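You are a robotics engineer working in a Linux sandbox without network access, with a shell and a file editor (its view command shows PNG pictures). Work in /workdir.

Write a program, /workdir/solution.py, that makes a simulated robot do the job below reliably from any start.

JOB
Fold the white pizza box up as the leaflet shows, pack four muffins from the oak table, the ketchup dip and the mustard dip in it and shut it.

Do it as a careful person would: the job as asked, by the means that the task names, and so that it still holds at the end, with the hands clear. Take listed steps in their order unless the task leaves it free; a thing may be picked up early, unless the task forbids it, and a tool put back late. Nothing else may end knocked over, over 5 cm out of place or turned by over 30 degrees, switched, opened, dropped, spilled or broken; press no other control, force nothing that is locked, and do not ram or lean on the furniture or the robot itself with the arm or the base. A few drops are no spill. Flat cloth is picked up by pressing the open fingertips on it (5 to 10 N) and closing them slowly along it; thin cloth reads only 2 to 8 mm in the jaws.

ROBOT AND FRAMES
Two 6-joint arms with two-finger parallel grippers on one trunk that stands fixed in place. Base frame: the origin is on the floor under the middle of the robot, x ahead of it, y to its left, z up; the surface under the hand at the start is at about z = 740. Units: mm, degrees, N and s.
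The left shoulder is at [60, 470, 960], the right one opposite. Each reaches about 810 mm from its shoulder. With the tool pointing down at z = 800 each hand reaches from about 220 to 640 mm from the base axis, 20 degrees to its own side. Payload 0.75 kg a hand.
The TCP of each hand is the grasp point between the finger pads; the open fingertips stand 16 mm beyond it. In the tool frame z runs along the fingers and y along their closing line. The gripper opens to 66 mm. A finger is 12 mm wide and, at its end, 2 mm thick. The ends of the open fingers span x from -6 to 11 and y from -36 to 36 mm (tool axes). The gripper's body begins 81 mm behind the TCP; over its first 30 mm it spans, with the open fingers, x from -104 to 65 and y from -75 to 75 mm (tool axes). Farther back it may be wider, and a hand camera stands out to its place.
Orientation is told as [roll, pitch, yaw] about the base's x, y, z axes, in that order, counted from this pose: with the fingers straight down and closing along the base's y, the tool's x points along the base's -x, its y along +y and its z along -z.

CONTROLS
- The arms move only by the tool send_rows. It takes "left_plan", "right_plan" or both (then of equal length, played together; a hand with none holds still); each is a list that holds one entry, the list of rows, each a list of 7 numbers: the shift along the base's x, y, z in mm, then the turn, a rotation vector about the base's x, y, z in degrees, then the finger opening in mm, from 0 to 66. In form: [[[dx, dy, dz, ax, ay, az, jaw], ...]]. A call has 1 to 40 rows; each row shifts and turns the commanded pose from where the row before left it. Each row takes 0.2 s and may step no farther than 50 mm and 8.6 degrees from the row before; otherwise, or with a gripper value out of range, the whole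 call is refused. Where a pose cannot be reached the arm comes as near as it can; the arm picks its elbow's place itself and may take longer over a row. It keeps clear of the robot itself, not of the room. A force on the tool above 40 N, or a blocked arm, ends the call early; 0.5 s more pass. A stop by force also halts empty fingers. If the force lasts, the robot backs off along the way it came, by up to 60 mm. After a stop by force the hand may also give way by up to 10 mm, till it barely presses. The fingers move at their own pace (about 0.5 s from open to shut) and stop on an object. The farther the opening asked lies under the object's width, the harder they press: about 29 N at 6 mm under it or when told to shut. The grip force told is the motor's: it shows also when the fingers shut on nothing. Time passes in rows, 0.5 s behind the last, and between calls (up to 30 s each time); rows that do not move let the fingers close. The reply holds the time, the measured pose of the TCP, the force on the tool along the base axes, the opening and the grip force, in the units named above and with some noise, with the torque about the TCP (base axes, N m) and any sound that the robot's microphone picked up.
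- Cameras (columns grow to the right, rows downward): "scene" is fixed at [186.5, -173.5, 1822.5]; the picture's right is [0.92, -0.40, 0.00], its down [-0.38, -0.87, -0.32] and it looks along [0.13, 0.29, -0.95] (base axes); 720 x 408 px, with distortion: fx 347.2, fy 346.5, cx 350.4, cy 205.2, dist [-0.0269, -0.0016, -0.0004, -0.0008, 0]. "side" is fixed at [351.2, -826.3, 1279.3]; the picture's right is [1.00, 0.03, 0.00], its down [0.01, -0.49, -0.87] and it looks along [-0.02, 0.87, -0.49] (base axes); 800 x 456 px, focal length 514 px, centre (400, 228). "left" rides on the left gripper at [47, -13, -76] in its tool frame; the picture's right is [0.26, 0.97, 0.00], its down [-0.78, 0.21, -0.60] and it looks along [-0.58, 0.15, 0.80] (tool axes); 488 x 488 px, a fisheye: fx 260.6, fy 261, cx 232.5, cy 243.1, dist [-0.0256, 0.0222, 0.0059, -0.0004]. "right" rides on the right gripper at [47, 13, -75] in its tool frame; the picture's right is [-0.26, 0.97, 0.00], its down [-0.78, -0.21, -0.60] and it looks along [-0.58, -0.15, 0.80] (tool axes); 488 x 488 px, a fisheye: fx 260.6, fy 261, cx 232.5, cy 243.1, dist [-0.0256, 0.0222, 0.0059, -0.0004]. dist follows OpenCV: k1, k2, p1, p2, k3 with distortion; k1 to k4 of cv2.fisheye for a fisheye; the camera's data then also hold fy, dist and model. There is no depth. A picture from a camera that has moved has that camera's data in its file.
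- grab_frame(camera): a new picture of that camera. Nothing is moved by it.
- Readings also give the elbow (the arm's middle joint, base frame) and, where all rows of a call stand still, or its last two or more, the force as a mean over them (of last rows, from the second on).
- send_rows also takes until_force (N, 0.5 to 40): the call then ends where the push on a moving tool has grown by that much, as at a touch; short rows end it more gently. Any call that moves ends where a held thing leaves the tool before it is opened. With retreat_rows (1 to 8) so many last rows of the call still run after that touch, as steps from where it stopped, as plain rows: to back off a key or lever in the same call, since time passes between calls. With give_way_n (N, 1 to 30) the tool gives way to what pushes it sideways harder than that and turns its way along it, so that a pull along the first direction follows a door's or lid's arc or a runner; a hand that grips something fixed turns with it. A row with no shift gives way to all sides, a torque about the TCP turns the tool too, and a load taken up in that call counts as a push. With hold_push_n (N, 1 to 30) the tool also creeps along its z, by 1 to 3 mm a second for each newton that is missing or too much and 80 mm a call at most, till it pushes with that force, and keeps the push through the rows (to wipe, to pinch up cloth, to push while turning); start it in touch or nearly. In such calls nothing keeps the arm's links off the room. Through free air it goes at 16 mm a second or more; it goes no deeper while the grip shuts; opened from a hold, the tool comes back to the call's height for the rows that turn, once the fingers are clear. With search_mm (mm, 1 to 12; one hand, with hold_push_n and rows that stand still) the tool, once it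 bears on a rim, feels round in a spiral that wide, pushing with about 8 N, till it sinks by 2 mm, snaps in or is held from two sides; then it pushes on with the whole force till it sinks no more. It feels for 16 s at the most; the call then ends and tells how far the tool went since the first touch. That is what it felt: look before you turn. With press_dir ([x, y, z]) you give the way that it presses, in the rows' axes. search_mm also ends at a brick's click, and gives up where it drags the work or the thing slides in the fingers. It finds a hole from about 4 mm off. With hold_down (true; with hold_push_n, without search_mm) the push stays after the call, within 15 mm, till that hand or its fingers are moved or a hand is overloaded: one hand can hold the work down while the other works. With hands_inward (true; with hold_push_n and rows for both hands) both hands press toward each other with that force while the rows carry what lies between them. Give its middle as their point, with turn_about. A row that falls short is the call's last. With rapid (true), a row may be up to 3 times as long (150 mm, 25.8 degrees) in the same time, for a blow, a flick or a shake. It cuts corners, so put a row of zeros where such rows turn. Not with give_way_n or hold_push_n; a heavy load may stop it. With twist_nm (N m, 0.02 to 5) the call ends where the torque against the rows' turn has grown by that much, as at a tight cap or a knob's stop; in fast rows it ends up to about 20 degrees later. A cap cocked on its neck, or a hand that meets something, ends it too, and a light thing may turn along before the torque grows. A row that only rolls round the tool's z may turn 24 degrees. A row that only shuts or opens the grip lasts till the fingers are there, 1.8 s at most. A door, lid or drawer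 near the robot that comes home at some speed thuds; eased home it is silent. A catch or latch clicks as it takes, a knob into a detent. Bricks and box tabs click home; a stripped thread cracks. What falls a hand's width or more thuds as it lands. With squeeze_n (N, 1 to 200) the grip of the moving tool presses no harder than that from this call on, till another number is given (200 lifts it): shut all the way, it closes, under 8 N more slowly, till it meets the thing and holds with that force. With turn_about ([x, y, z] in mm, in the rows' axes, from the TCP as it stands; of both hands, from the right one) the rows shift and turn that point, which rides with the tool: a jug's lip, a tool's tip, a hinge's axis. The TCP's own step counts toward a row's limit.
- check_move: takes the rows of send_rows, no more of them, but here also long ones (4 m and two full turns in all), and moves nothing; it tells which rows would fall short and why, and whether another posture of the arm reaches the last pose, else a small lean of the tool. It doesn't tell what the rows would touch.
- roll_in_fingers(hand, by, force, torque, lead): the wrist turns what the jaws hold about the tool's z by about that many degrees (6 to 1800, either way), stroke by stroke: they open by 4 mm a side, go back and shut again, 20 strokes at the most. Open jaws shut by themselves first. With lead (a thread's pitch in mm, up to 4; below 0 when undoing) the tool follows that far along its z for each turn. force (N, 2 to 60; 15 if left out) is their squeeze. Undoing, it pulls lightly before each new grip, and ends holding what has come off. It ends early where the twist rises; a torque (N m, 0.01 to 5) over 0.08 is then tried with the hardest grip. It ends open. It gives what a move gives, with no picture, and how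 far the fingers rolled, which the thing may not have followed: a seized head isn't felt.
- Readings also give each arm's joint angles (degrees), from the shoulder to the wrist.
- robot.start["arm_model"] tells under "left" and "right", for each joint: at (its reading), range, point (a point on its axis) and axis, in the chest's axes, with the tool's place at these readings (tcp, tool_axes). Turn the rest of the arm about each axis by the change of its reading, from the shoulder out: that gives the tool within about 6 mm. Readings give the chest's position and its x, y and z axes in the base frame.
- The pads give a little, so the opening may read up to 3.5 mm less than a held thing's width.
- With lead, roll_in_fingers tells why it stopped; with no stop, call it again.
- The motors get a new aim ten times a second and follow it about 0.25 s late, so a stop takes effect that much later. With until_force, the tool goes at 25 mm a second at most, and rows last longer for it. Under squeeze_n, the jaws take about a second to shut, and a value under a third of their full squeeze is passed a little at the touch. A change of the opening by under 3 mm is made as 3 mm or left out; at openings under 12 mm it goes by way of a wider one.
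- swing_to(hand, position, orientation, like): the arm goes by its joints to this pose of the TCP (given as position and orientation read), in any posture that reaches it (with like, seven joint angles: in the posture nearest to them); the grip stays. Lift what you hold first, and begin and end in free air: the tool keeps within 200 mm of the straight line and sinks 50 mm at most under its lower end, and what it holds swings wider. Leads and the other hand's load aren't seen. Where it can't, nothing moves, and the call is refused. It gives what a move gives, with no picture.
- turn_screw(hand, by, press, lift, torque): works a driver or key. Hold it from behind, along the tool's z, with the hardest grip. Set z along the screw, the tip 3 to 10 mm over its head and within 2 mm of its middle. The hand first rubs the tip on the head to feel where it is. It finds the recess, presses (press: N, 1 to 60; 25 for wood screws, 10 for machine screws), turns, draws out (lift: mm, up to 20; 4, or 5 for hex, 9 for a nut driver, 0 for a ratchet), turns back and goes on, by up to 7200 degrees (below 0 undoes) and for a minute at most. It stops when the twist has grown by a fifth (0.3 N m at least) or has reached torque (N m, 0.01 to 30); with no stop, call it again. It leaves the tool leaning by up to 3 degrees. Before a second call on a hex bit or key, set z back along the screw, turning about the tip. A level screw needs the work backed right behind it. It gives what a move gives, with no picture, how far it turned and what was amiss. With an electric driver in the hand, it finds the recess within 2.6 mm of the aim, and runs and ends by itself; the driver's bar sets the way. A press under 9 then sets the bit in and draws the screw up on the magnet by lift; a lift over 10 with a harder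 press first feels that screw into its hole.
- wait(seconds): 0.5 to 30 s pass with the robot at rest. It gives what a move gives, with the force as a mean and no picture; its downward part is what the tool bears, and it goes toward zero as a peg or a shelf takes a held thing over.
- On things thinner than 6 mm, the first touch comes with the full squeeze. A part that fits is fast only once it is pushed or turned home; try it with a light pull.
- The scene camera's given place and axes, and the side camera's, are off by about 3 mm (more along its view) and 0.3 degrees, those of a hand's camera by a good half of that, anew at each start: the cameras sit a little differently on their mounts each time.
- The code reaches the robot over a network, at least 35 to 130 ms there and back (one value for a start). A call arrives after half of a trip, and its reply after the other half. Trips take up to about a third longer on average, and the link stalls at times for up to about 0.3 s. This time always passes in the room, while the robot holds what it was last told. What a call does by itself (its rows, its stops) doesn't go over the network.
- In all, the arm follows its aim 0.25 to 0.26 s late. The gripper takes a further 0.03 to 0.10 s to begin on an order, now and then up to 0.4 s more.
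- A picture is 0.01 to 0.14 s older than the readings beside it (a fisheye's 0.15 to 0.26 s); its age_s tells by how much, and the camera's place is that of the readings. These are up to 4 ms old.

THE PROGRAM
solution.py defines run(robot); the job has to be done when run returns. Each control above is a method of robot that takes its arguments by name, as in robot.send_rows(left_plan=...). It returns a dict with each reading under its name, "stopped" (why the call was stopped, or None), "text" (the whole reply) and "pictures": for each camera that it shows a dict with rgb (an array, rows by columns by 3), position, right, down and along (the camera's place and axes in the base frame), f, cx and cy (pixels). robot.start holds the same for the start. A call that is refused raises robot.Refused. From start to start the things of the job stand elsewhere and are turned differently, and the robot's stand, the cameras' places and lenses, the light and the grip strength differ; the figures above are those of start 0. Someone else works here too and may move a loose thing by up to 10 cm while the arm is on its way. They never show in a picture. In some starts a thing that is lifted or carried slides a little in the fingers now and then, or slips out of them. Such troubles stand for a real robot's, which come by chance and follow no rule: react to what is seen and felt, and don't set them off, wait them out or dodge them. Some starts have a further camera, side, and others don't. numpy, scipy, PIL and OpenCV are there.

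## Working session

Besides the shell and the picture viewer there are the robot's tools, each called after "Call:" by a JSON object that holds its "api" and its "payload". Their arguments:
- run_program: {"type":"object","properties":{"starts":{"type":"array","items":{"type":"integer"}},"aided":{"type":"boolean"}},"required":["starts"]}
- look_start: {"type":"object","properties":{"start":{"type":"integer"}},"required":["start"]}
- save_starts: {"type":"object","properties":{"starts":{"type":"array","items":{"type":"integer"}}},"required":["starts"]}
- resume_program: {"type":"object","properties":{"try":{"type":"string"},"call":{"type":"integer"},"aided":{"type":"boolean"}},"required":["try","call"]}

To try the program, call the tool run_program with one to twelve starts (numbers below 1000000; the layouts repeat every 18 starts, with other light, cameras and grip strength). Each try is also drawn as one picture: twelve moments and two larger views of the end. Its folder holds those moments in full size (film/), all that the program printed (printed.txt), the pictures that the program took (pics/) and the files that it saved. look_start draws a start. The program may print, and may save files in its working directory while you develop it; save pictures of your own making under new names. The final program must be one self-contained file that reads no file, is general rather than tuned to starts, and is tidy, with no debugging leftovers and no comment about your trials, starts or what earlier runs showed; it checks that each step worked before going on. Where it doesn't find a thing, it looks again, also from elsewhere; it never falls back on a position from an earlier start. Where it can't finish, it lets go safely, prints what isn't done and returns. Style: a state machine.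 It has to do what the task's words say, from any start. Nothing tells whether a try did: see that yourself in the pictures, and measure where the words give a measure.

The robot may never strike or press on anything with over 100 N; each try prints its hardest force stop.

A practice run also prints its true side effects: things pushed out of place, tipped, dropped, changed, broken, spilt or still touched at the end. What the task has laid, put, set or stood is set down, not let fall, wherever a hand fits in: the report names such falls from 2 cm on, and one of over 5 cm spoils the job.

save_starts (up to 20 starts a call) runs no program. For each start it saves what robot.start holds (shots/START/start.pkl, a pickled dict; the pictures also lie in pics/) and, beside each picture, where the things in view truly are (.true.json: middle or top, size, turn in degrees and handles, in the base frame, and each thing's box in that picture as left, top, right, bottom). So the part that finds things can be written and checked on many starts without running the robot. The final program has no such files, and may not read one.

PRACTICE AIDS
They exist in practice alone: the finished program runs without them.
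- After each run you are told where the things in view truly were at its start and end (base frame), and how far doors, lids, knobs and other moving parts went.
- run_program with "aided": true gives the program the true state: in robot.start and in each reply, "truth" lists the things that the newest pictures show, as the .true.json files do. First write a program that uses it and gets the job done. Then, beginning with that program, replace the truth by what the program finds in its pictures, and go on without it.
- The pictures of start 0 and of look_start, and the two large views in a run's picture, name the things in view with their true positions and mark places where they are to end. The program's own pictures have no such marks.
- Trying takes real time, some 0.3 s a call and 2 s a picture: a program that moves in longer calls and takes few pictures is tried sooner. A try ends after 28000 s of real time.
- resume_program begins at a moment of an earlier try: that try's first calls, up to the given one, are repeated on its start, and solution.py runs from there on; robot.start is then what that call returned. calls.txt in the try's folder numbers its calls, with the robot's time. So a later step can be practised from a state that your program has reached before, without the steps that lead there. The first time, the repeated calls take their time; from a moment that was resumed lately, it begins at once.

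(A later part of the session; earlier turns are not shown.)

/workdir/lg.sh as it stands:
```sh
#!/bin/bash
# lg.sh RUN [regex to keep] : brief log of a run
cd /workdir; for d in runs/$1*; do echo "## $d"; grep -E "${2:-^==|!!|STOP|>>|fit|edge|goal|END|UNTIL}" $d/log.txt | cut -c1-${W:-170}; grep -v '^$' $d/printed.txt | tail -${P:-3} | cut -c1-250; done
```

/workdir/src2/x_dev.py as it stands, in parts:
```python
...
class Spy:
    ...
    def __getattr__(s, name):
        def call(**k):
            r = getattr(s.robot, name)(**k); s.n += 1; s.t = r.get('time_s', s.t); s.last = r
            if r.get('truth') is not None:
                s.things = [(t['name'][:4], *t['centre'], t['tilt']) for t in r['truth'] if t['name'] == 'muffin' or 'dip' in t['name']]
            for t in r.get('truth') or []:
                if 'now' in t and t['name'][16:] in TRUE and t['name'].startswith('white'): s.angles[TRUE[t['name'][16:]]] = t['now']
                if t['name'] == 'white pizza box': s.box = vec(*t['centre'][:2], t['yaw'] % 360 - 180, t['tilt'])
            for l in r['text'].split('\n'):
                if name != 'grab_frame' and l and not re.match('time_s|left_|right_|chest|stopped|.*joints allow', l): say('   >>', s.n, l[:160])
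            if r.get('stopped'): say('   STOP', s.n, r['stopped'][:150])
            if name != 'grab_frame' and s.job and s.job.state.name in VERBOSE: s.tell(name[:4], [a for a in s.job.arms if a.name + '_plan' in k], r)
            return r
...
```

```bash
cd /workdir && cat src2/b_box.py src2/c_calib.py src2/d_items.py
```

```text
# ------------------------------------------------------------------ the box

def mirrored(half):
    return half + [(-x, y) for x, y in half[::-1]]


def cut_out():
    """The blank's panels: for each its parent, a point on its crease, the way out from there and its outline.

    The box's frame has its origin in the middle of the bottom's upper face, y toward the front wall and z up.
    """
    panels = {
        "bottom": (None, (0, 0), (0, 1), mirrored([(91.5, 96.6), (91.5, -96.6)])),
        "front": ("bottom", (0, 96.6), (0, 1), mirrored([(93.2, 153.7), (93.2, 96.6)])),
        "rim": ("front", (0, 153.7), (0, 1), mirrored([(88.9, 160.3), (88.9, 153.7)])),
        "inner": ("rim", (0, 160.3), (0, 1), mirrored([(86.1, 215.9), (88.9, 160.3)])),
        "back": ("bottom", (0, -96.6), (0, -1), mirrored([(92, -96.6), (92, -153.4)])),
        "lid": ("back", (0, -153.4), (0, -1), mirrored([(86.8, -153.4), (86.8, -336.8)])),
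        "flap": ("lid", (0, -336.8), (0, -1), mirrored([(82.2, -336.8), (70.6, -384.8)])),
    }
    tab = np.array([(33, 215.9), (33, 218.9), (67, 218.9), (67, 215.9)])
    side = np.array([(91.5, 93.6), (148.8, 93.6), (148.8, -93.6), (91.5, -93.6)])
    ear = np.array([(94.8, 93.3), (94.8, 153.6), (136.7, 153.6), (146.8, 133.4), (146.8, 93.3)])
    wing = np.array([(86.8, -161), (98, -162.6), (106, -168), (118, -182), (136, -213.6), (136, -310.8), (86.8, -329.7)])
    for s in (1, -1):
        panels["tab", s] = ("inner", (0, 215.9), (0, 1), tab * (s, 1))
        panels["side", s] = ("bottom", (91.5 * s, 0), (s, 0), side * (s, 1))
        panels["wing", s] = ("lid", (86.8 * s, 0), (s, 0), wing * (s, 1))
        for t in (1, -1):
            panels["ear", s, t] = (("side", s), (0, 93.3 * t), (0, t), ear * (s, t))
    return panels


def sides_of(outline):
    """The two ends and the outward normal of each side of a convex outline."""
    a = np.c_[outline, np.zeros(len(outline))]
    b = np.roll(a, -1, 0)
    normal = unit(np.cross(b - a, UP))
    return a, b, normal * np.sign((a[0] - a.mean(0)) @ normal[0])


PANELS = cut_out()
SIDES = [sides_of(panel[3]) for panel in PANELS.values()]
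EDGE_PANEL, EDGE_POINT, EDGE_NORMAL = map(np.array, zip(*[
    (k, a + unit(b - a) * t, normal) for k, sides in enumerate(SIDES) for a, b, normal in zip(*sides)
    for length in [np.linalg.norm(b - a)] if length > 8 for t in np.linspace(2.5, length - 2.5, int(length / 4))]))


def paleness(rgb):
    return (rgb[..., 2] + 4) / (rgb[..., 0] + 4)


def find_edges(view, uv, normal, reach):
    """Search along each pixel's normal for the step from card to the room.

    Returns where the picture would show such a step, where it does, and at which pixels.
    """
    s = np.arange(-reach - 3, reach + 3.01, 0.5)
    rgb, clear = view.sample(uv[:, None] + s[:, None] * normal[:, None])
    if not clear.any():
        return clear[:, 0], clear[:, 0], uv
    red = rgb[..., 0]
    white = rgb[..., 2] - min(np.percentile(paleness(rgb)[clear], 20), 0.6) * red

    def at(a, shift):
        return a[:, 6 + shift:len(s) - 6 + shift]

    step = at(white, -2) - at(white, 2)
    is_edge = at(clear, -5) & at(clear, 5) & (at(white, -5) > 0.13 * at(red, -5)) & (at(white, 5) < 0.5 * at(white, -5))
    score = step * is_edge / (at(white, -5).clip(0) + 25)
    best, rows = score.argmax(1), np.arange(len(uv))
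    found = (score[rows, best] > 0.15) & (best > 0) & (best < score.shape[1] - 1)
    best = np.clip(best, 1, score.shape[1] - 2)
    y0, y1, y2 = (step[rows, best + k] for k in (-1, 0, 1))
    fine = np.clip(0.5 * (y0 - y2) / np.minimum(y0 - 2 * y1 + y2, -1e-3), -1, 1)
    middle = len(s) // 2
    shown = clear[:, middle - 5] & clear[:, middle + 5] & (red[:, middle - 5] > 0.4 * np.median(red[clear]))
    return shown, found, uv + (s[6 + best] + 0.5 * fine)[:, None] * normal


class Edges(NamedTuple):
    """Points of the box's outline that one picture shows, and how many were looked for."""
    view: View
    panel: np.ndarray
    point: np.ndarray
    uv: np.ndarray
    normal: np.ndarray
    sought: int

    def errors(self, frames, *camera):
        R, t = frames
        P = np.einsum("nij,nj->ni", R[self.panel], self.point) + t[self.panel]
        return ((self.view.project(P, *camera) - self.uv) * self.normal).sum(1)


class Box:
    """Where the box lies, as (x, y, heading), and how far each of its creases is folded."""

    def __init__(self, pose, angles=()):
        self.pose = vec(*pose)
        self.angles = dict.fromkeys(PANELS, 0.0)
        self.angles.update(angles)

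    @property
    def axes(self):
        return rz(self.pose[2])

    def place(self, P):
        return np.asarray(P, float) @ self.axes.T + vec(*self.pose[:2], FLOOR)

    def local(self, P):
        return (P - vec(*self.pose[:2], FLOOR)) @ self.axes

    def varied(self, x, free):
        return Box(x[:3], {**self.angles, **dict(zip(free, x[3:]))})

    def frames(self):
        """The turn and the shift that take each panel from the flat blank to its place."""
        frames = {"bottom": (self.axes, self.place((0, 0, 0)))}
        for name, (parent, point, out, _) in list(PANELS.items())[1:]:
            R, t = frames[parent]
            pivot, bend = vec(*point, -CARD / 2), turn(self.angles[name] * vec(out[1], -out[0], 0))
            frames[name] = R @ bend, t + R @ (pivot - bend @ pivot)
        return tuple(map(np.array, zip(*frames.values())))

    def corners(self):
        return [sides[0] @ R.T + t for sides, R, t in zip(SIDES, *self.frames())]

    def edges(self, view, reach):
        """Look for the box's outline in a picture, up to `reach` mm from where it should be."""
        R, t = self.frames()
        eye = np.einsum("kij,ki->kj", R, view.p - t)
        face = np.where(eye[:, 2] > -CARD / 2, 0, -CARD)

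        def on_card(Q):
            hit = np.zeros(len(Q), bool)
            for k, (a, _, normal) in enumerate(SIDES):
                ray = (Q - view.p) @ R[k]
                way = (face[k] - eye[k, 2]) / (ray[:, 2] + 1e-9)
                hit |= (way > 0) & ((eye[k] + way[:, None] * ray) @ normal.T < (a * normal).sum(1)).all(1)
            return hit

        point = EDGE_POINT + face[EDGE_PANEL, None] * UP
        P, N, T = (np.einsum("nij,nj->ni", R[EDGE_PANEL], v) for v in (point, EDGE_NORMAL, np.cross(EDGE_NORMAL, UP)))
        P += t[EDGE_PANEL]
        pixel = np.linalg.norm(P - view.p, axis=1, keepdims=True) / view.focal[0]
        out = unit(np.cross(T, P - view.p))
        out *= pixel * np.sign((out * N).sum(1, keepdims=True))
        use = on_card(P - 2.5 * out) & ~on_card(P + 0.5 * out) & ~on_card(P + 4 * out)
        uv = view.project(P[use])
        normal = unit((view.project(P[use] + T[use]) - uv)[:, ::-1] * (1, -1) + 1e-9)
        normal *= np.sign(((view.project(P[use] + out[use]) - uv) * normal).sum(1))[:, None]
        shown, found, uv = find_edges(view, uv, normal, np.clip(round(reach / np.median(pixel)), 2, 30))
        return Edges(view, EDGE_PANEL[use][found], point[use][found], uv[found], normal[found], (shown | found).sum())

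    def match(self, views, reach=2.0):
        """How many points of the outline the pictures bear out, and how many they should."""
        edges = [self.edges(view, reach) for view in views]
        return sum(len(e.uv) for e in edges), sum(e.sought for e in edges)

    def fit(self, views, free=(), reaches=(14, 8, 4, 2)):
        """The box that fits the pictures best, with its pose and the angles named in `free` let loose."""
        x = guess = np.r_[self.pose, [self.angles[name] for name in free]]
        for reach in reaches:
            edges = [self.varied(x, free).edges(view, reach) for view in views]

            def errors(y):
                frames = self.varied(y, free).frames()
                return np.concatenate([e.errors(frames) for e in edges])

            x = robust_step(errors, x, max(0.5, reach / 5), guess, [10, 10, 3] + [3] * len(free))
        return self.varied(x, free)

    def scan(self, views, name, angles):
        """The box with that one of these angles at a crease which the pictures bear out best."""
        boxes = [Box(self.pose, {**self.angles, name: angle}) for angle in angles]
        return max(boxes, key=lambda box: np.dot(box.match(views, 3.0), (1, -0.4)))

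    def search(self, view, turns):
        """Match the box's shape, turned by each of these angles, over the whole table in one picture."""
        cell = 6.0
        xs, ys = np.arange(-200, 1000, cell), np.arange(-800, 800, cell)
        rgb, seen = view.plan(xs, ys, FLOOR)
        pale, light = paleness(rgb), rgb.max(-1)
        ahead = seen & (xs[:, None] > 220) & (xs[:, None] < 620) & (np.abs(ys) < 450)
        wood = ahead & (pale < np.percentile(pale[ahead], 40))
        card = np.clip((pale - np.median(pale[wood]) - 0.2) / 0.12, -1, 1)
        card *= seen & (light > 0.7 * np.median(light[wood]))
        best = (-1.0, None)
        for heading in self.pose[2] + turns:
            box = Box((*self.pose[:2], heading), self.angles)
            middle, mask = box.place((0, -84, 0))[:2], np.zeros((111, 111), np.uint8)
            for P in box.corners():
                shadow = view.p + (P - view.p) * (FLOOR - view.p[2]) / (P[:, 2:] - view.p[2])
                cv2.fillPoly(mask, [((shadow[:, :2] - middle) / cell + 55)[:, ::-1].round().astype(np.int32)], 1)
            ring = cv2.dilate(mask, np.ones((7, 7), np.uint8)) - mask
            edge = mask - cv2.erode(mask, np.ones((7, 7), np.uint8))
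            template = (mask / mask.sum() + edge / edge.sum() - ring / ring.sum()).astype(np.float32)
            _, top, _, (j, i) = cv2.minMaxLoc(cv2.matchTemplate(card.astype(np.float32), template, cv2.TM_CCORR))
            if top > best[0]:
                best = (top, box.pose + vec(*(vec(xs[i + 55], ys[j + 55]) - middle), 0))
        return Box(best[1], self.angles).fit([view], reaches=(24, 15, 9, 6))


# ------------------------------------------------------------- calibration

FINGER_EDGE = np.array([(-12.7, 2.7, -20), (-0.2, -0.7, 14.4), (9.6, -0.4, 15.0), (15.9, 17.0, -20)]) - TIP


def fit_mount(views):
    """How far the hand's camera sits off its given place, from the outline of the fingertips."""
    arm, shift = views[0].arm, np.zeros(3)
    P, T = [], []
    for side in (1, -1):
        corners = (FINGER_EDGE + (0, views[0].width / 2, 0)) * (1, side, 1)
        for k, ts in enumerate((np.linspace(0.08, 0.92, 12), np.linspace(0.2, 0.8, 6), np.linspace(0.08, 0.92, 12))):
            P += [corners[k] + (corners[k + 1] - corners[k]) * t for t in ts]
            T += [(corners[k + 1] - corners[k]) * side] * len(ts)
    P, T = np.array(P), np.array(T)
    light = np.mean([v.rgb.max(2) for v in views], 0)

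    def pixels(points, x):
        return views[0].project(points, arm.mount_R, arm.mount_p + x)

    for reach in (14, 8, 4, 2):
        uv = pixels(P, shift)
        normal = unit((pixels(P + 0.01 * T, shift) - uv)[:, ::-1] * (1, -1))
        normal *= np.sign((pixels(P[14] * (1, 0, 1), shift) - uv[14]) @ normal[14])
        s = np.arange(-reach - 1, reach + 1.01, 0.25)
        line = uv[:, None] + s[:, None] * normal[:, None]
        profile = map_coordinates(light, [line[..., 1], line[..., 0]], order=1)
        rise = profile[:, 8:] - profile[:, :-8]
        edge, ok = uv + s[4 + rise.argmax(1)][:, None] * normal, rise.max(1) > 15
        shift = robust_step(lambda x: ((pixels(P, x) - edge) * normal).sum(1) * ok,
                            shift, max(0.4, reach / 5), np.zeros(3), [2.0] * 3)
    return shift


def fit_camera(view, box, reaches, turn_sigma, shift_sigma):
    """Move one picture's camera till the box's outline fits."""
    R0, p0, x, frames = view.R, view.p, np.zeros(6), box.frames()
    for reach in reaches:
        edges = box.edges(view, reach)
        x = robust_step(lambda y: edges.errors(frames, turn(y[:3]) @ R0, p0 + y[3:]),
                        x, max(0.5, reach / 4), np.zeros(6), [turn_sigma] * 3 + [shift_sigma] * 3)
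        view.R, view.p = turn(x[:3]) @ R0, p0 + x[3:]


def calibrate(arms, views, box):
    """Fit both arms' errors and the blank's pose to the hands' pictures of it. Returns the blank."""
    for view in views:
        fit_camera(view, box, (24, 16, 10, 6, 4, 2), 2.5, 8)
    mounts = [fit_mount([v for v in views if v.arm is arm]) for arm in arms]
    prior = np.concatenate([np.r_[np.zeros(15), m] for m in mounts] + [box.pose])
    sigma = np.concatenate([np.r_[CAL_SIGMA[:15], [0.3] * 3] for _ in arms] + [vec(8, 8, 1)])
    x = np.concatenate([np.r_[arm.cal[:15], m] for arm, m in zip(arms, mounts)] + [box.pose])
    for reach, noise in ((2, 8.0), (5, 2.0), (3, 1.0), (2, 0.6), (2, 0.6)):
        edges = [box.edges(view, reach) for view in views]

        def errors(y):
            cal, frames = dict(zip(arms, y[:-3].reshape(2, -1))), box.varied(y[-3:], ()).frames()
            return np.concatenate([e.errors(frames, *e.view.arm.camera(e.view.q, cal[e.view.arm])) for e in edges])

        x = robust_step(errors, x, noise, prior, sigma / 3)
        box = box.varied(x[-3:], ())
        for arm, cal in zip(arms, x[:-3].reshape(2, -1)):
            arm.cal = cal
        for view in views:
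            view.place()
    return box


# ----------------------------------------------------- muffins and dip cups

CELL = 2.0


def ring_means(image, inner, outer, sectors=1):
    """The mean of a map over each sector of a ring round every cell."""
    n = int(outer / CELL) + 1
    x, y = np.mgrid[-n:n + 1, -n:n + 1] * CELL
    ring = (np.hypot(x, y) >= inner) & (np.hypot(x, y) <= outer)
    sector = np.floor(atand(y, x) * sectors / 360) % sectors
    kernels = [(ring & (sector == k)).astype(np.float32) for k in range(sectors)]
    return np.array([cv2.filter2D(image, -1, k / k.sum()) for k in kernels])


def tints(rgb):
    """How yellow, how red and how pale each colour is."""
    total = rgb.sum(-1) + 15
    return (rgb[..., 1] - rgb[..., 2]) / total, (rgb[..., 0] - rgb[..., 1]) / total, (rgb[..., 2] + 5) / total


class Item(NamedTuple):
    kind: str
    point: np.ndarray


def find_items(view, low, high, ground=TABLE):
    """The muffins and dips that stand between two corners of the table, the plainest first."""
    xs, ys = np.arange(low[0] - 36, high[0] + 36, CELL), np.arange(low[1] - 36, high[1] + 36, CELL)
    rgb, seen = view.plan(xs, ys, ground + 27)
    yellow, red, pale = tints(rgb)
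    whole = ring_means(seen.astype(np.float32), 0, 26)[0] > 0.97
    crust = ring_means(yellow, 11, 19, 6)
    dome = np.sort(crust - ring_means(yellow, 28, 34, 6), 0)[1]
    dot = cv2.dilate(ring_means(red, 0, 4)[0], np.ones((7, 7))) - ring_means(red, 13, 20)[0]
    muffin = np.minimum(dome / 0.035, np.minimum(dot / 0.04, (crust.min(0) - 0.07) / 0.035)) + dome
    lid = ring_means(pale, 19, 24, 6)
    label = ring_means(pale, 0, 14, 3).max(0)
    bright = ring_means(rgb[..., 2], 19, 24, 6).min(0) / (ring_means(rgb[..., 2], 0, 14)[0] + 10)
    dip = np.minimum((lid.min(0) - label) / 0.05, bright / 1.3)
    score = np.maximum(muffin, dip) * whole
    found = []
    while score.max() > 1:
        i, j = np.unravel_index(score.argmax(), score.shape)
        kind = "muffin"
        if dip[i, j] > 1:
            patch = np.s_[max(i - 5, 0):i + 6, max(j - 5, 0):j + 6]
            kind = "mustard" if yellow[patch].mean() > 0.5 * red[patch].mean() else "ketchup"
        point = centre_item(view, kind, vec(xs[i], ys[j]), ground)
        if point is not None:
            found.append(Item(kind, point))
        score[max(i - 17, 0):i + 18, max(j - 17, 0):j + 18] = 0
    return found


def centre_item(view, kind, point, ground):
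    """Fit a circle to a muffin's dome or to a dip's label. Returns its middle, or None if it is no such circle."""
    radius, height = (23.5, 22.5) if kind == "muffin" else (17.0, 31.0)
    angles = np.arange(0, 360, 10.0)
    out = np.c_[cosd(angles), sind(angles)]
    for reach in (8, 4):
        r = np.arange(radius - reach - 2, radius + reach + 2.01, 0.5)
        xy = point + out[:, None] * r[:, None]
        rgb, seen = view.sample(view.project(np.dstack([xy, np.full(xy.shape[:2], ground + height)])))
        yellow, _, pale = tints(rgb)
        inside = yellow * np.sqrt(rgb[..., 0]) if kind == "muffin" else -pale
        fall = (inside[:, :-6] - inside[:, 6:]) * seen.all(1)[:, None]
        edge, x = r[3 + fall.argmax(1)], vec(0, 0, radius)
        ok = fall.max(1) > 0.25 * np.median(fall.max(1))
        x = robust_step(lambda c: (edge - out @ c[:2] - c[2]) * ok, x, 1.0, x, vec(10, 10, 2))
        point = point + x[:2]
    fits = ok & (np.abs(edge - out @ x[:2] - x[2]) < 2.5)
    return point if fits.mean() > 0.6 and abs(x[2] - radius) < 3.5 else None


# ---------------------------------------------------------------- the table

class Table:
    """Where the scene camera shows the oak top, bare or under the box and the items."""

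    def __init__(self, view, box, items):
        self.corner = vec(100, -800)
        xs, ys = np.arange(self.corner[0], 900, CELL), np.arange(self.corner[1], 800, CELL)
        rgb, seen = view.plan(xs, ys, TABLE)
        ahead = seen & (np.abs(xs[:, None] - 430) < 130) & (np.abs(ys) < 450)
        oak = np.median(rgb[ahead & (paleness(rgb) < np.percentile(paleness(rgb)[ahead], 50))], 0)
        top = seen & (np.linalg.norm(unit(rgb + 1) - unit(oak), axis=-1) < 0.09) & (rgb[..., 0] > 0.5 * oak[0])
        top = top.astype(np.uint8)
        for P in box.corners():
            outline = self.cell(P[:, :2])[:, ::-1].copy()
            cv2.fillPoly(top, [outline], 1)
            cv2.polylines(top, [outline], True, 1, int(16 / CELL))
        for item in items:
            cv2.circle(top, self.cell(item.point)[::-1].tolist(), int(45 / CELL), 1, -1)
        top = cv2.morphologyEx(top, cv2.MORPH_CLOSE, np.ones((5, 5), np.uint8))
        self.distance = cv2.distanceTransform(top, cv2.DIST_L2, 5) * CELL

    def cell(self, xy):
        return np.round((xy - self.corner) / CELL).astype(np.int32)

    def room(self, xy):
        """How far these points are from the table's edges and from whatever else stands on it."""
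        return self.distance[tuple(self.cell(xy).T)]


def near_edge(views):
    """The x at which the table begins, from the hands' pictures."""
    xs, ys = np.arange(140, 340, 1.0), np.arange(-300, 350, 4.0)
    votes = np.zeros(len(xs) - 12)
    for view in views:
        rgb, seen = view.plan(xs, ys, TABLE)
        oak = (rgb[..., 0] - rgb[..., 2]) * (paleness(rgb) < 0.62)
        edge = seen[12:] & seen[:-12] & (oak[12:] > 30) & (rgb[:-12, :, 0] < 0.6 * rgb[12:, :, 0])
        votes += (edge * (rgb[8:-4, :, 0] - rgb[4:-8, :, 0])).sum(1)
    return xs[6 + votes.argmax()]
```

```bash
cd /workdir && tail -5 solution.py && timeout 300 python3 smoke.py 2>&1 | tail -5
```

```text
    t0 = time.time()
    try: job.run()
    except Exception: say('!! CRASH', __import__('traceback').format_exc())
    say('END', spy.n, round(spy.t), 's; real', round(time.time() - t0), spy.news(), [(n, *job.box.local(vec(x, y, z)).round().astype(int).tolist(), t) for n, x, y, z, t in spy.things])
VERBOSE = [s.name for s in State]
!! FAILED 61 not found: ketchup 
== RECOVER call 61 t 0 
 fit 70 [402.7 114.2 -5 ] d [2.7 -0.8 0 ] 431/436
== SURVEY call 70 t 0 
Could not find the muffins and the dips: not found: ketchup. Not done: fold up the far side, fold up the near side, fold in the back ears, fold in the front ears, fold up the front wall, roll the front wall over, press the tabs into their slots, fold up the back wall, fold in the lid's wings, fold in the lid's flap, pack the muffins and the dips, shut the lid.
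```

Call:
{"api": "run_program", "payload": {"starts": [4,9,16], "aided": true}}

```text
start 4: the program ran to its end; ended at 802 s after 361 calls; force stops 5, the hardest at 56 N; side effects: none; picture: runs/063_start4/film.png
truly, at the start (base frame, mm): white pizza box middle [400.0, 115.0, 741.0], turned 175.0 degrees; muffin middle [606.0, 378.0, 756.0], turned 129.0 degrees; white pizza box inside top [400.0, 113.0, 743.0], turned 175.0 degrees; muffin middle [495.0, 370.0, 756.0], turned 60.0 degrees; muffin middle [330.0, 407.0, 756.0], turned -29.0 degrees; muffin middle [416.0, 418.0, 756.0], turned 14.0 degrees; ketchup dip middle [380.0, -469.0, 755.0], turned 65.0 degrees; mustard dip middle [643.0, -231.0, 755.0], turned -150.0 degrees; white pizza box inner wall middle [417.0, 303.0, 741.0], turned to -0.0 degrees (shut 90.0, open 0.0); white pizza box wall top middle [414.0, 271.0, 741.0], turned to -0.0 degrees (shut 90.0, open 0.0); white pizza box front wall middle [411.0, 240.0, 741.0], turned to -0.0 degrees (shut 90.0, open 0.0); white pizza box right front ear middle [291.0, 247.0, 741.0], turned to -0.0 degrees (shut 90.0, open 0.0); white pizza box right back ear middle [270.0, 3.0, 741.0], turned to 0.0 degrees (shut 90.0, open 0.0); white pizza box right lid wing middle [270.0, -124.0, 741.0], turned to 0.0 degrees (shut 90.0, open 0.0); white pizza box left front ear middle [530.0, 227.0, 741.0], turned to -0.0 degrees (shut 90.0, open 0.0); white pizza box back wall middle [389.0, -10.0, 741.0], turned to -0.0 degrees (shut 90.0, open 0.0)
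truly, at the end (base frame, mm): white pizza box middle [403.0, 17.0, 742.0], turned 180.0 degrees; muffin middle [606.0, 378.0, 756.0], turned 129.0 degrees; white pizza box inside top [403.0, 16.0, 743.0], turned 180.0 degrees; muffin middle [495.0, 370.0, 756.0], turned 60.0 degrees; muffin middle [330.0, 407.0, 756.0], turned -29.0 degrees; muffin middle [416.0, 418.0, 756.0], turned 14.0 degrees; ketchup dip middle [380.0, -469.0, 755.0], turned 65.0 degrees; mustard dip middle [643.0, -231.0, 755.0], turned -150.0 degrees; white pizza box inner wall middle [404.0, 137.0, 805.0], turned to 61.8 degrees (shut 90.0, open 0.0); white pizza box wall top middle [404.0, 157.0, 783.0], turned to 34.0 degrees (shut 90.0, open 0.0); white pizza box left front ear middle [473.0, 110.0, 775.0], turned to 89.2 degrees (shut 90.0, open 0.0); white pizza box front wall middle [404.0, 135.0, 761.0], turned to 42.1 degrees (shut 90.0, open 0.0); white pizza box right front ear middle [339.0, 111.0, 773.0], turned to 89.3 degrees (shut 90.0, open 0.0); white pizza box left back ear middle [471.0, -77.0, 775.0], turned to 88.9 degrees (shut 90.0, open 0.0); white pizza box left side middle [501.0, 17.0, 770.0], turned to 78.3 degrees (shut 90.0, open 0.0); white pizza box right side middle [309.0, 18.0, 770.0], turned to 84.8 degrees (shut 90.0, open 0.0)
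truly, parts that move: white pizza box inner wall turns from 90 (shut) to 0 (open) degrees: -0 at the start, -0 to 115.6 on the way, 61.8 at the end; white pizza box wall top turns from 90 (shut) to 0 (open) degrees: -0 at the start, -0 to 64.2 on the way, 34 at the end; white pizza box front wall turns from 90 (shut) to 0 (open) degrees: -0 at the start, -0.1 to 91.3 on the way, 42.1 at the end; white pizza box right front ear turns from 90 (shut) to 0 (open) degrees: -0 at the start, -12 to 149.3 on the way, 89.3 at the end; white pizza box right back ear turns from 90 (shut) to 0 (open) degrees: 0 at the start, -14.2 to 149 on the way, 88.8 at the end; white pizza box right lid wing turns from 90 (shut) to 0 (open) degrees: 0 at the start, 0 to 0.4 on the way, 0.3 at the end; white pizza box left front ear turns from 90 (shut) to 0 (open) degrees: -0 at the start, -11.9 to 149.2 on the way, 89.2 at the end; white pizza box back wall turns from 90 (shut) to 0 (open) degrees: -0 at the start, -2.7 to 0.4 on the way, -0 at the end
Could not press the tabs into their slots: stopped in row 4 (left hand): the force on the tool passed its limit at 56 N (the readings are from after the stop); the commanded pose is now the measured one. Not done: press the tabs into their slots, fold up the back wall, fold in the lid's wings, fold in the lid's flap, pack the muffins and the dips, shut the lid.

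start 9: the program ran to its end; ended at 569 s after 271 calls; force stops 1, the hardest at 40 N; side effects: none; picture: runs/063_start9/film.png
truly, at the start (base frame, mm): white pizza box middle [429.0, 92.0, 741.0], turned 176.0 degrees; muffin middle [238.0, 367.0, 756.0], turned -42.0 degrees; white pizza box inside top [429.0, 90.0, 743.0], turned 176.0 degrees; muffin middle [571.0, 343.0, 756.0], turned 78.0 degrees; muffin middle [442.0, 392.0, 756.0], turned 61.0 degrees; muffin middle [368.0, 365.0, 756.0], turned 8.0 degrees; ketchup dip middle [501.0, -332.0, 755.0], turned -119.0 degrees; mustard dip middle [326.0, -380.0, 755.0], turned 131.0 degrees; white pizza box right back ear middle [301.0, -22.0, 741.0], turned to 0.0 degrees (shut 90.0, open 0.0); white pizza box back wall middle [421.0, -33.0, 741.0], turned to -0.0 degrees (shut 90.0, open 0.0); white pizza box right lid wing middle [303.0, -149.0, 741.0], turned to 0.0 degrees (shut 90.0, open 0.0); white pizza box lid middle [412.0, -153.0, 741.0], turned to 0.0 degrees (shut 90.0, open 0.0); white pizza box right front ear middle [318.0, 223.0, 741.0], turned to -0.0 degrees (shut 90.0, open 0.0); white pizza box right side middle [309.0, 100.0, 741.0], turned to 0.0 degrees (shut 90.0, open 0.0); white pizza box inner wall middle [442.0, 280.0, 741.0], turned to -0.0 degrees (shut 90.0, open 0.0); white pizza box wall top middle [440.0, 249.0, 741.0], turned to -0.0 degrees (shut 90.0, open 0.0)
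truly, at the end (base frame, mm): white pizza box middle [394.0, 25.0, 741.0], turned 180.0 degrees; muffin middle [238.0, 367.0, 756.0], turned -42.0 degrees; white pizza box inside top [394.0, 23.0, 743.0], turned 180.0 degrees; muffin middle [571.0, 343.0, 756.0], turned 78.0 degrees; muffin middle [442.0, 392.0, 756.0], turned 61.0 degrees; muffin middle [368.0, 365.0, 756.0], turned 8.0 degrees; ketchup dip middle [555.0, -378.0, 755.0], turned -125.0 degrees; mustard dip middle [325.0, -439.0, 755.0], turned 119.0 degrees; white pizza box left side middle [489.0, 25.0, 770.0], turned to 82.4 degrees (shut 90.0, open 0.0); white pizza box right back ear middle [279.0, -97.0, 759.0], turned to 0.2 degrees (shut 90.0, open 0.0); white pizza box left front ear middle [490.0, 147.0, 770.0], turned to -0.8 degrees (shut 90.0, open 0.0); white pizza box right side middle [280.0, 26.0, 759.0], turned to 37.5 degrees (shut 90.0, open 0.0); white pizza box front wall middle [395.0, 150.0, 742.0], turned to 0.0 degrees (shut 90.0, open 0.0); white pizza box wall top middle [395.0, 182.0, 742.0], turned to -0.0 degrees (shut 90.0, open 0.0); white pizza box back wall middle [393.0, -100.0, 741.0], turned to 0.0 degrees (shut 90.0, open 0.0); white pizza box inner wall middle [395.0, 214.0, 742.0], turned to -0.0 degrees (shut 90.0, open 0.0)
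truly, parts that move: white pizza box right back ear turns from 90 (shut) to 0 (open) degrees: 0 at the start, 0 to 0.3 on the way, 0.2 at the end; white pizza box back wall turns from 90 (shut) to 0 (open) degrees: -0 at the start, -0 to 0.1 on the way, 0 at the end; white pizza box right lid wing turns from 90 (shut) to 0 (open) degrees: 0 at the start, 0 to 0.4 on the way, 0.3 at the end; white pizza box lid turns from 90 (shut) to 0 (open) degrees: 0 at the start, -0.1 to 0 on the way, -0.1 at the end; white pizza box right front ear turns from 90 (shut) to 0 (open) degrees: -0 at the start, -0 to -0 on the way, 0 at the end; white pizza box right side turns from 90 (shut) to 0 (open) degrees: 0 at the start, 0 to 37.6 on the way, 37.5 at the end; white pizza box inner wall turns from 90 (shut) to 0 (open) degrees: -0 at the start, -0 to -0 on the way, -0 at the end; white pizza box wall top turns from 90 (shut) to 0 (open) degrees: -0 at the start, -0 to -0 on the way, -0 at the end
Could not fold up the near side: the side does not stay upright. Not done: fold up the near side, fold in the back ears, fold in the front ears, fold up the front wall, roll the front wall over, press the tabs into their slots, fold up the back wall, fold in the lid's wings, fold in the lid's flap, pack the muffins and the dips, shut the lid.

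start 16: the program ran to its end; ended at 920 s after 454 calls; force stops 7, the hardest at 48 N; side effects: none; picture: runs/063_start16/film.png
truly, at the start (base frame, mm): white pizza box middle [460.0, 38.0, 741.0], turned 172.0 degrees; muffin middle [617.0, 272.0, 756.0], turned 129.0 degrees; white pizza box inside top [460.0, 37.0, 743.0], turned 172.0 degrees; muffin middle [265.0, 222.0, 756.0], turned -3.0 degrees; muffin middle [256.0, 363.0, 756.0], turned -19.0 degrees; muffin middle [419.0, 312.0, 756.0], turned 56.0 degrees; ketchup dip middle [356.0, -483.0, 755.0], turned -23.0 degrees; mustard dip middle [440.0, -423.0, 755.0], turned 85.0 degrees; white pizza box inner wall middle [487.0, 225.0, 741.0], turned to -0.0 degrees (shut 90.0, open 0.0); white pizza box right front ear middle [358.0, 177.0, 741.0], turned to -0.0 degrees (shut 90.0, open 0.0); white pizza box wall top middle [482.0, 194.0, 741.0], turned to -0.0 degrees (shut 90.0, open 0.0); white pizza box front wall middle [478.0, 162.0, 741.0], turned to -0.0 degrees (shut 90.0, open 0.0); white pizza box right back ear middle [324.0, -66.0, 741.0], turned to 0.0 degrees (shut 90.0, open 0.0); white pizza box right side middle [341.0, 55.0, 741.0], turned to 0.0 degrees (shut 90.0, open 0.0); white pizza box right lid wing middle [316.0, -193.0, 741.0], turned to 0.0 degrees (shut 90.0, open 0.0); white pizza box back wall middle [442.0, -86.0, 741.0], turned to -0.0 degrees (shut 90.0, open 0.0)
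truly, at the end (base frame, mm): white pizza box middle [402.0, 17.0, 741.0], turned 178.0 degrees; muffin middle [245.0, 268.0, 756.0], turned 1.0 degrees; white pizza box inside top [402.0, 15.0, 743.0], turned 178.0 degrees; muffin middle [256.0, 363.0, 756.0], turned -19.0 degrees; muffin middle [419.0, 312.0, 756.0], turned 56.0 degrees; ketchup dip middle [356.0, -483.0, 755.0], turned -23.0 degrees; mustard dip middle [440.0, -423.0, 755.0], turned 85.0 degrees; muffin middle [617.0, 272.0, 756.0], turned 129.0 degrees; white pizza box inner wall middle [406.0, 136.0, 807.0], turned to 62.6 degrees (shut 90.0, open 0.0); white pizza box wall top middle [407.0, 155.0, 785.0], turned to 30.4 degrees (shut 90.0, open 0.0); white pizza box left front ear middle [472.0, 109.0, 774.0], turned to 88.7 degrees (shut 90.0, open 0.0); white pizza box front wall middle [406.0, 134.0, 762.0], turned to 44.2 degrees (shut 90.0, open 0.0); white pizza box right front ear middle [340.0, 113.0, 773.0], turned to 89.1 degrees (shut 90.0, open 0.0); white pizza box left back ear middle [466.0, -79.0, 774.0], turned to 89.4 degrees (shut 90.0, open 0.0); white pizza box left side middle [498.0, 14.0, 770.0], turned to 80.5 degrees (shut 90.0, open 0.0); white pizza box right side middle [307.0, 20.0, 770.0], turned to 83.7 degrees (shut 90.0, open 0.0)
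truly, parts that move: white pizza box inner wall turns from 90 (shut) to 0 (open) degrees: -0 at the start, -0 to 120.2 on the way, 62.6 at the end; white pizza box right front ear turns from 90 (shut) to 0 (open) degrees: -0 at the start, -12.1 to 149.1 on the way, 89.1 at the end; white pizza box wall top turns from 90 (shut) to 0 (open) degrees: -0 at the start, -0 to 59.3 on the way, 30.4 at the end; white pizza box front wall turns from 90 (shut) to 0 (open) degrees: -0 at the start, -0.1 to 91.7 on the way, 44.2 at the end; white pizza box right back ear turns from 90 (shut) to 0 (open) degrees: 0 at the start, -12.4 to 148.9 on the way, 88.4 at the end; white pizza box right side turns from 90 (shut) to 0 (open) degrees: 0 at the start, 0 to 140.7 on the way, 83.7 at the end; white pizza box right lid wing turns from 90 (shut) to 0 (open) degrees: 0 at the start, 0 to 0.3 on the way, 0.3 at the end; white pizza box back wall turns from 90 (shut) to 0 (open) degrees: -0 at the start, -4 to 0.1 on the way, -0 at the end
Could not press the tabs into their slots: stopped in row 4 (left hand): the force on the tool passed its limit at 46 N (the readings are from after the stop); the commanded pose is now the measured one. Not done: press the tabs into their slots, fold up the back wall, fold in the lid's wings, fold in the lid's flap, pack the muffins and the dips, shut the lid.
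```

```bash
cd /workdir && P=0 ./lg.sh 063_start4 | head -80
```

```text
## runs/063_start4
== CALIBRATE call 0 t 0 
 fit 3 [400.1 112.3 -4.8] d [0.1 -2.7 0.2] 431/436
 edge 239.0 pose [403.3 114.2 -5.1] [400 115 -5 0]
== SURVEY call 30 t 67 
 goal [405 20 0] [('muff', 497, 368), ('muff', 333, 405), ('muff', 419, 416), ('muff', 608, 376), ('must', 645, -231), ('ketc', 382, -468)]
== CLEAR call 33 t 71 
 goal [405 20 0] [('muff', 497, 368), ('muff', 333, 405), ('muff', 419, 416), ('muff', 608, 376), ('must', 645, -231), ('ketc', 382, -468)]
== ALIGN call 33 t 71 
 fit 41 [403.3 114.4 -5.1] d [3.3 -0.6 -0.1] 192/193 190/192 355/366
 fit 53 [408.8 35.9 -2.2] d [3.8 -0.1 -0.2] 183/183 184/186 341/348
 fit 65 [408 19.2 -0.9] d [3 -0.8 0.1] 189/190 199/202 329/338
== FAR_SIDE call 65 t 113 
 fit 73 [407.8 19 -0.7] d [2.8 -1 0.3] sideF -0.2/0.2 173/174 106/106 395/414
 fit 89 [407.3 20 -0.4] d [3.3 0 -0.4] sideF 81.0/81.4 161/189 95/97 372/403
!! FAILED 89 the side does not stay upright 
== RECOVER call 89 t 172 
 fit 98 [407 20 -0.5] d [3 -0 -0.5] 407/431
== FAR_SIDE call 98 t 186 
 fit 106 [407.4 19.9 -0.5] d [3.4 -0.1 -0.5] sideF 81.7/81.4 113/137 91/91 392/429
 fit 117 [406.3 18.9 -0.2] d [3.3 -0.1 -0.2] sideF 82.4/82.8 160/191 93/98 370/403
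!! FAILED 117 the side does not stay upright 
== RECOVER call 117 t 239 
 fit 126 [406.2 19 -0.3] d [3.2 0 -0.3] 403/429
== FAR_SIDE call 126 t 252 
 fit 134 [406.5 19 -0.2] d [3.5 0 -0.2] sideF 83.0/82.8 136/154 91/91 387/427
 fit 145 [406.2 18.9 -0.1] d [3.2 -0.1 -0.1] sideF 82.8/83.2 160/191 94/97 368/404
== NEAR_SIDE call 145 t 306 
 fit 153 [406.4 18.6 -0.1] d [3.4 -0.4 -0.1] sideN 0.0/0.2 134/167 107/107 260/307
 fit 169 [409.7 22 0.3] d [3.7 -1 0.3] sideN 83.9/84.4 127/159 131/198 222/356
== BACK_EARS call 169 t 364 
 fit 177 [409.1 22.4 0.3] d [3.1 -0.6 0.3] 128/235 134/239 268/376
== FRONT_EARS call 195 t 468 
 fit 203 [408 22.4 0 ] d [3 -0.6 0 ] 202/273 181/205 297/373
== FRONT call 221 t 574 
 fit 229 [408.3 22.1 0.2] d [3.3 -0.9 0.2] front 0.3/-0.0 83/84 101/108 366/411
== ROLL call 238 t 609 
 fit 243 [407.7 19.2 -0.4] d [2.7 -0.8 -0.4] front 43.4/42.4 88/90 376/423
== TABS call 249 t 629 
 >> 252 stops so far: 1, the hardest at 50 N
 STOP 252 stopped in row 4 (left hand): the force on the tool passed its limit at 50 N (the readings are from after the stop); the commanded pose is now the mea
!! FAILED 252 stopped in row 4 (left hand): the force on the tool passed its limit at 50 N (the readings are from after the stop); the commanded pose is now the measured 
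== RECOVER call 252 t 634 
 >> 253 stops so far: 1, the hardest at 50 N
 >> 254 stops so far: 1, the hardest at 50 N
 >> 255 stops so far: 1, the hardest at 50 N
 >> 256 stops so far: 1, the hardest at 50 N
 >> 257 stops so far: 1, the hardest at 50 N
 >> 258 stops so far: 1, the hardest at 50 N
 >> 259 stops so far: 1, the hardest at 50 N
 >> 260 stops so far: 1, the hardest at 50 N
 fit 261 [414.5 18.5 -1.3] d [7.5 -0.5 -1.3] 344/402
== TABS call 261 t 648 
 >> 262 stops so far: 1, the hardest at 50 N
 >> 263 stops so far: 1, the hardest at 50 N
 >> 264 stops so far: 1, the hardest at 50 N
 >> 265 stops so far: 1, the hardest at 50 N
 >> 266 stops so far: 1, the hardest at 50 N
 fit 269 [414.5 17.8 -1.3] d [7.5 -1.2 -1.3] 20/45 20/123 299/349
 >> 270 stops so far: 1, the hardest at 50 N
 >> 271 stops so far: 1, the hardest at 50 N
 >> 272 stops so far: 2, the hardest at 50 N
 STOP 272 stopped in row 4 (left hand): the force on the tool passed its limit at 49 N (the readings are from after the stop); the commanded pose is now the mea
!! FAILED 272 stopped in row 4 (left hand): the force on the tool passed its limit at 49 N (the readings are from after the stop); the commanded pose is now the measured 
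== RECOVER call 272 t 666 
 >> 273 stops so far: 2, the hardest at 50 N
 >> 274 stops so far: 2, the hardest at 50 N
 >> 275 stops so far: 2, the hardest at 50 N
 >> 276 stops so far: 2, the hardest at 50 N
 >> 277 stops so far: 2, the hardest at 50 N
 >> 278 stops so far: 2, the hardest at 50 N
 >> 279 stops so far: 2, the hardest at 50 N
 >> 280 stops so far: 2, the hardest at 50 N
 fit 281 [417.8 17.3 -1.3] d [8.8 -0.7 -1.3] 326/402
== TABS call 281 t 680 
 >> 282 stops so far: 2, the hardest at 50 N
 >> 283 stops so far: 2, the hardest at 50 N
 >> 284 stops so far: 2, the hardest at 50 N
 >> 285 stops so far: 2, the hardest at 50 N
 >> 286 stops so far: 2, the hardest at 50 N
```

```bash
cd /workdir && P=0 ./lg.sh 063_start9 | head -40; P=0 ./lg.sh 063_start16 | head -60
```

```text
## runs/063_start9
== CALIBRATE call 0 t 0 
 fit 3 [426.6 97.5 -3.9] d [-2.4 5.5 0.1] 431/435
 edge 186.0 pose [428.3 90.1 -4.3] [429 92 -4 0]
== SURVEY call 30 t 64 
 goal [392 20 0] [('muff', 368, 362), ('muff', 570, 339), ('muff', 442, 389), ('muff', 240, 366), ('ketc', 497, -334), ('must', 323, -381)]
== CLEAR call 33 t 68 
 goal [392 20 0] [('muff', 368, 362), ('muff', 570, 339), ('muff', 442, 389), ('muff', 240, 366), ('ketc', 550, -380), ('must', 320, -440)]
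== ALIGN call 55 t 104 
 fit 63 [428.4 90 -4.3] d [-0.6 -2 -0.3] 192/193 199/203 345/364
 fit 75 [404.9 30.4 -1.8] d [-1.1 -1.6 -0.8] 193/194 177/178 338/346
 fit 87 [393.4 21 -0.7] d [-1.6 -2 -0.7] 193/194 203/207 327/345
== FAR_SIDE call 87 t 144 
 fit 95 [393.3 21.2 -0.7] d [-1.7 -1.8 -0.7] sideF 0.3/0.2 170/171 109/109 394/416
 fit 111 [393.1 22.1 -0.7] d [-0.9 -1.9 -0.7] sideF 81.2/81.2 162/185 95/102 381/410
!! FAILED 111 the side does not stay upright 
== RECOVER call 111 t 203 
 fit 120 [392.8 21.8 -0.6] d [-1.2 -2.2 -0.6] 410/436
== FAR_SIDE call 120 t 216 
 fit 128 [393 22 -0.6] d [-1 -2 -0.6] sideF 81.3/81.2 135/149 91/93 394/435
 fit 139 [392.2 22.4 -0.4] d [-0.8 -1.6 -0.4] sideF 82.6/82.7 157/186 93/99 380/416
== NEAR_SIDE call 139 t 268 
 fit 147 [392.3 22.1 -0.4] d [-0.7 -1.9 -0.4] sideN 0.6/0.3 136/169 109/111 285/326
 >> 153 stops so far: 1, the hardest at 40 N
 STOP 153 stopped in row 13 (left hand): the force on the tool passed its limit at 40 N (the readings are from after the stop); the commanded pose is now the me
!! FAILED 153 stopped in row 13 (left hand): the force on the tool passed its limit at 40 N (the readings are from after the stop); the commanded pose is now the measured
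== RECOVER call 153 t 288 
 >> 154 stops so far: 1, the hardest at 40 N
 >> 155 stops so far: 1, the hardest at 40 N
 >> 156 stops so far: 1, the hardest at 40 N
 >> 157 stops so far: 1, the hardest at 40 N
 >> 158 stops so far: 1, the hardest at 40 N
 >> 159 stops so far: 1, the hardest at 40 N
 >> 160 stops so far: 1, the hardest at 40 N
 >> 161 stops so far: 1, the hardest at 40 N
 fit 162 [393.7 22.3 -0.7] d [-0.3 -1.7 -0.7] 402/435
== NEAR_SIDE call 162 t 300 
 >> 163 stops so far: 1, the hardest at 40 N
 >> 164 stops so far: 1, the hardest at 40 N
 >> 165 stops so far: 1, the hardest at 40 N
## runs/063_start16
== CALIBRATE call 0 t 0 
 fit 3 [459.3 37 -8.5] d [-0.7 -1 -0.5] 434/438
 edge 183.0 pose [456.3 39.4 -7.8] [460 38 -8 0]
== SURVEY call 30 t 61 
 goal [392 20 0] [('muff', 260, 221), ('muff', 412, 312), ('muff', 610, 274), ('muff', 250, 361), ('must', 439, -421), ('ketc', 357, -482)]
== CLEAR call 33 t 65 
 >> 41 left hand out of reach, approached as far as the arm can: row 5 (row 5: the arm would meet the robot's body; short by 6.0 mm and 0.0 degrees)
 goal [392 20 0] [('muff', 412, 312), ('muff', 610, 274), ('muff', 250, 361), ('must', 439, -421), ('ketc', 357, -482), ('muff', 240, 270)]
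== ALIGN call 44 t 84 
 fit 52 [456.4 39.6 -7.8] d [-3.6 1.6 0.2] 191/194 195/198 316/328
 fit 64 [414.4 23.2 -5 ] d [-3.6 1.2 0 ] 185/187 185/188 320/334
 fit 76 [401.4 19.7 -3 ] d [-3.6 0.7 0 ] 185/189 199/204 320/333
 fit 88 [399.8 19.6 -2 ] d [-3.2 0.6 1 ] 187/190 197/202 319/331
 fit 100 [397.6 20.3 -1.7] d [-3.4 1.3 0.3] 186/189 202/205 313/327
 fit 112 [396.7 18.8 -1.2] d [-3.3 0.8 0.8] 186/190 201/205 311/326
!! FAILED 116 the blank does not follow the hands 
== RECOVER call 116 t 171 
 fit 125 [393.7 21.3 -0.6] d [-3.3 0.3 0.4] 434/438
== SURVEY call 125 t 183 
 goal [392 20 0] [('muff', 240, 267), ('muff', 412, 312), ('muff', 610, 274), ('muff', 250, 362), ('must', 439, -421), ('ketc', 357, -482)]
== CLEAR call 128 t 185 
 goal [392 20 0] [('muff', 240, 267), ('muff', 412, 312), ('muff', 610, 274), ('muff', 250, 362), ('must', 439, -421), ('ketc', 357, -482)]
== ALIGN call 128 t 185 
 fit 136 [393.5 21.4 -0.5] d [-3.5 0.4 0.5] 187/191 187/190 312/328
== FAR_SIDE call 136 t 197 
 fit 144 [393.4 21.3 -0.5] d [-3.6 0.3 0.5] sideF -0.2/0.1 175/177 106/106 400/424
 fit 160 [391.3 20.3 -0.1] d [-3.7 0.3 0.9] sideF 80.3/80.7 164/193 93/99 381/426
!! FAILED 160 the side does not stay upright 
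== RECOVER call 160 t 255 
 fit 169 [391.5 20.2 -0.1] d [-3.5 0.2 0.9] 411/438
== FAR_SIDE call 169 t 268 
 fit 177 [391.1 20.4 -0 ] d [-3.9 0.4 1 ] sideF 80.7/80.7 113/174 96/98 384/427
 fit 188 [390.8 20.7 0.1] d [-3.2 0.7 0.1] sideF 82.4/82.9 160/191 100/106 381/427
!! FAILED 188 the side does not stay upright 
== RECOVER call 188 t 320 
 fit 197 [390.9 20.7 0 ] d [-3.1 0.7 0 ] 411/438
== FAR_SIDE call 197 t 333 
 fit 205 [390.8 20.7 0.1] d [-3.2 0.7 0.1] sideF 83.4/82.9 130/160 93/95 385/426
 fit 216 [390.2 20.1 0.3] d [-2.8 1.1 0.3] sideF 82.7/83.1 160/193 96/102 379/424
== NEAR_SIDE call 216 t 385 
 fit 224 [390 19.8 0.3] d [-3 0.8 0.3] sideN 0.4/0.1 135/170 110/112 312/362
 >> 229 stops so far: 1, the hardest at 40 N
 STOP 229 stopped in row 6 (left hand): the force on the tool passed its limit at 40 N (the readings are from after the stop); the commanded pose is now the mea
!! FAILED 229 stopped in row 6 (left hand): the force on the tool passed its limit at 40 N (the readings are from after the stop); the commanded pose is now the measured 
== RECOVER call 229 t 400 
 >> 230 stops so far: 1, the hardest at 40 N
 >> 231 stops so far: 1, the hardest at 40 N
 >> 232 stops so far: 1, the hardest at 40 N
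 >> 233 stops so far: 1, the hardest at 40 N
 >> 234 stops so far: 1, the hardest at 40 N
 >> 235 stops so far: 1, the hardest at 40 N
 >> 236 stops so far: 1, the hardest at 40 N
 >> 237 stops so far: 1, the hardest at 40 N
 fit 238 [391.6 19.8 0.1] d [-3.4 0.8 0.1] 410/438
== NEAR_SIDE call 238 t 413 
 >> 239 stops so far: 1, the hardest at 40 N
 >> 240 stops so far: 1, the hardest at 40 N
 >> 241 stops so far: 1, the hardest at 40 N
 >> 242 stops so far: 1, the hardest at 40 N
```

```bash
cd /workdir && sed -i "s/time_s|left_|right_|chest|stopped|/time_s|left_|right_|chest|stopped|stops so far|/" src2/x_dev.py && sed -i 's/| cut -c1-${W:-170}/| grep -v "stops so far" | cut -c1-${W:-170}/' lg.sh && awk '/== FAR_SIDE call 65/,/== RECOVER/' runs/063_start4/log.txt | cut -c1-230; awk '/== NEAR_SIDE/,/== BACK_EARS/' runs/063_start4/log.txt | cut -c1-230
```

```text
== FAR_SIDE call 65 t 113 
 66 L1176 l [128 40 96] off [0.8 0.5 -0.7] w50.2 f0 F[-17 9 0] 
 68 L1177 r [-45 30 95] off [-0.4 -1 -1.6] w50.9 f0 F[-7 -11 1] 
 70 L1178 
 fit 73 [407.8 19 -0.7] d [2.8 -1 0.3] sideF -0.2/0.2 173/174 106/106 395/414
 74 L1179 r [-45 30 10] off [-2.4 -3 0.5] w50.9 f0 F[2 3 3] 
 75 L1179 r [-45 30 4] off [-3 -4.3 -1.8] w50.5 f0 F[-0 3 30] 
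 76 L1186 l [128 40 10] off [-1.8 2.2 -0.9] w50.2 f0 F[3 -1 3] 
 77 L1187 l [128 40 3] off [-0.5 1.3 -0.3] w49.4 f0 F[11 -4 13] 
 78 L1188 l [124 40 3] off [-1.6 2 -0.2] w52.1 f7 F[25 -1 13] r [-45 30 4] off [-3 -4.2 -1.8] w50.5 f0 F[-13 -4 27] 
 79 L1189 l [114 40 36] off [-0.7 2.6 -1 ] w52.4 f8 F[28 -6 2] r [-45 30 4] off [-3.4 -4.2 -1.8] w50.5 f0 F[-8 1 29] sideF=34
 80 L1191 l [132 40 27] off [-0.9 1 -0 ] w50.2 f0 F[-17 10 3] r [-45 30 4] off [-3.3 -4.2 -2 ] w50.5 f0 F[3 1 36] sideF=12
 81 L1194 l [127 75 8] off [-0 1.2 0.6] w60.0 f0 F[17 -9 -5] 
 82 L1195 l [40 75 33] off [-0.4 -2.1 4.5] w30.8 f3 F[8 -3 1] sideF=140 earFf=-10
 83 L1196 sideF=137 earFf=-6
 84 L1197 l [97 75 98] off [1.1 0.5 -0.2] w50.2 f0 F[1 -1 -4] sideF=81 earFf=-1
 85 L1199 r [-45 30 100] off [-1.9 -0.5 -0.7] w50.9 f0 F[0 -1 -5] 
 86 L1201 
 fit 89 [407.3 20 -0.4] d [3.3 0 -0.4] sideF 81.0/81.4 161/189 95/97 372/403
!! FAILED 89 the side does not stay upright 
== RECOVER call 89 t 172 
== NEAR_SIDE call 145 t 306 
 146 L1176 r [-128 -0 95] off [1.2 -0 0.8] w49.0 f0 F[6 11 -2] 
 148 L1177 l [35 10 95] off [-0.6 0.1 -1.3] w50.2 f0 F[10 -9 -3] 
 150 L1178 
 fit 153 [406.4 18.6 -0.1] d [3.4 -0.4 -0.1] sideN 0.0/0.2 134/167 107/107 260/307
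 154 L1179 l [35 10 10] off [-2.3 1.5 -0.2] w50.2 f0 F[-5 4 3] 
 155 L1179 l [35 10 4] off [-1.1 1.3 -0.9] w49.8 f0 F[8 -10 26] 
 156 L1186 r [-128 0 9] off [0.9 -1 -0.2] w49.0 f0 F[1 2 4] 
 157 L1187 r [-128 -0 2] off [0.4 -1.5 -1.2] w48.6 f0 F[2 1 9] 
 158 L1188 l [35 10 4] off [-1.1 1.6 -1 ] w49.8 f0 F[14 -5 30] r [-124 -0 2] off [1.5 -2.1 -0.7] w51.7 f8 F[-21 -8 3] 
 159 L1189 l [35 10 4] off [-1 1.8 -0.9] w49.8 f0 F[16 -8 28] r [-114 -0 35] off [-1.9 -2 -5 ] w51.3 f8 F[-18 -1 -2] sideN=31
 160 L1191 l [35 10 4] off [-1.1 2.6 -0.8] w49.8 f0 F[1 -3 22] r [-132 0 26] off [-0.5 -0.1 0.4] w48.6 f0 F[7 10 -5] sideN=11
 161 L1194 r [-127 -70 7] off [-0.8 0.6 0.4] w58.9 f0 F[4 9 -5] 
 162 L1195 r [-40 -70 31] off [3.4 -3.6 2.9] w31.2 f2 F[-11 -13 7] earNb=-13 sideN=141 box [406 22 0 0]
 163 L1196 
 164 L1197 r [-97 -70 97] off [-0.5 -0.5 -0.6] w49.8 f0 F[1 -1 -6] earNb=-1 sideN=84
 165 L1199 l [35 10 100] off [1.3 2 0.4] w50.2 f0 F[-0 -0 -6] 
 166 L1201 
 fit 169 [409.7 22 0.3] d [3.7 -1 0.3] sideN 83.9/84.4 127/159 131/198 222/356
== BACK_EARS call 169 t 364 
```

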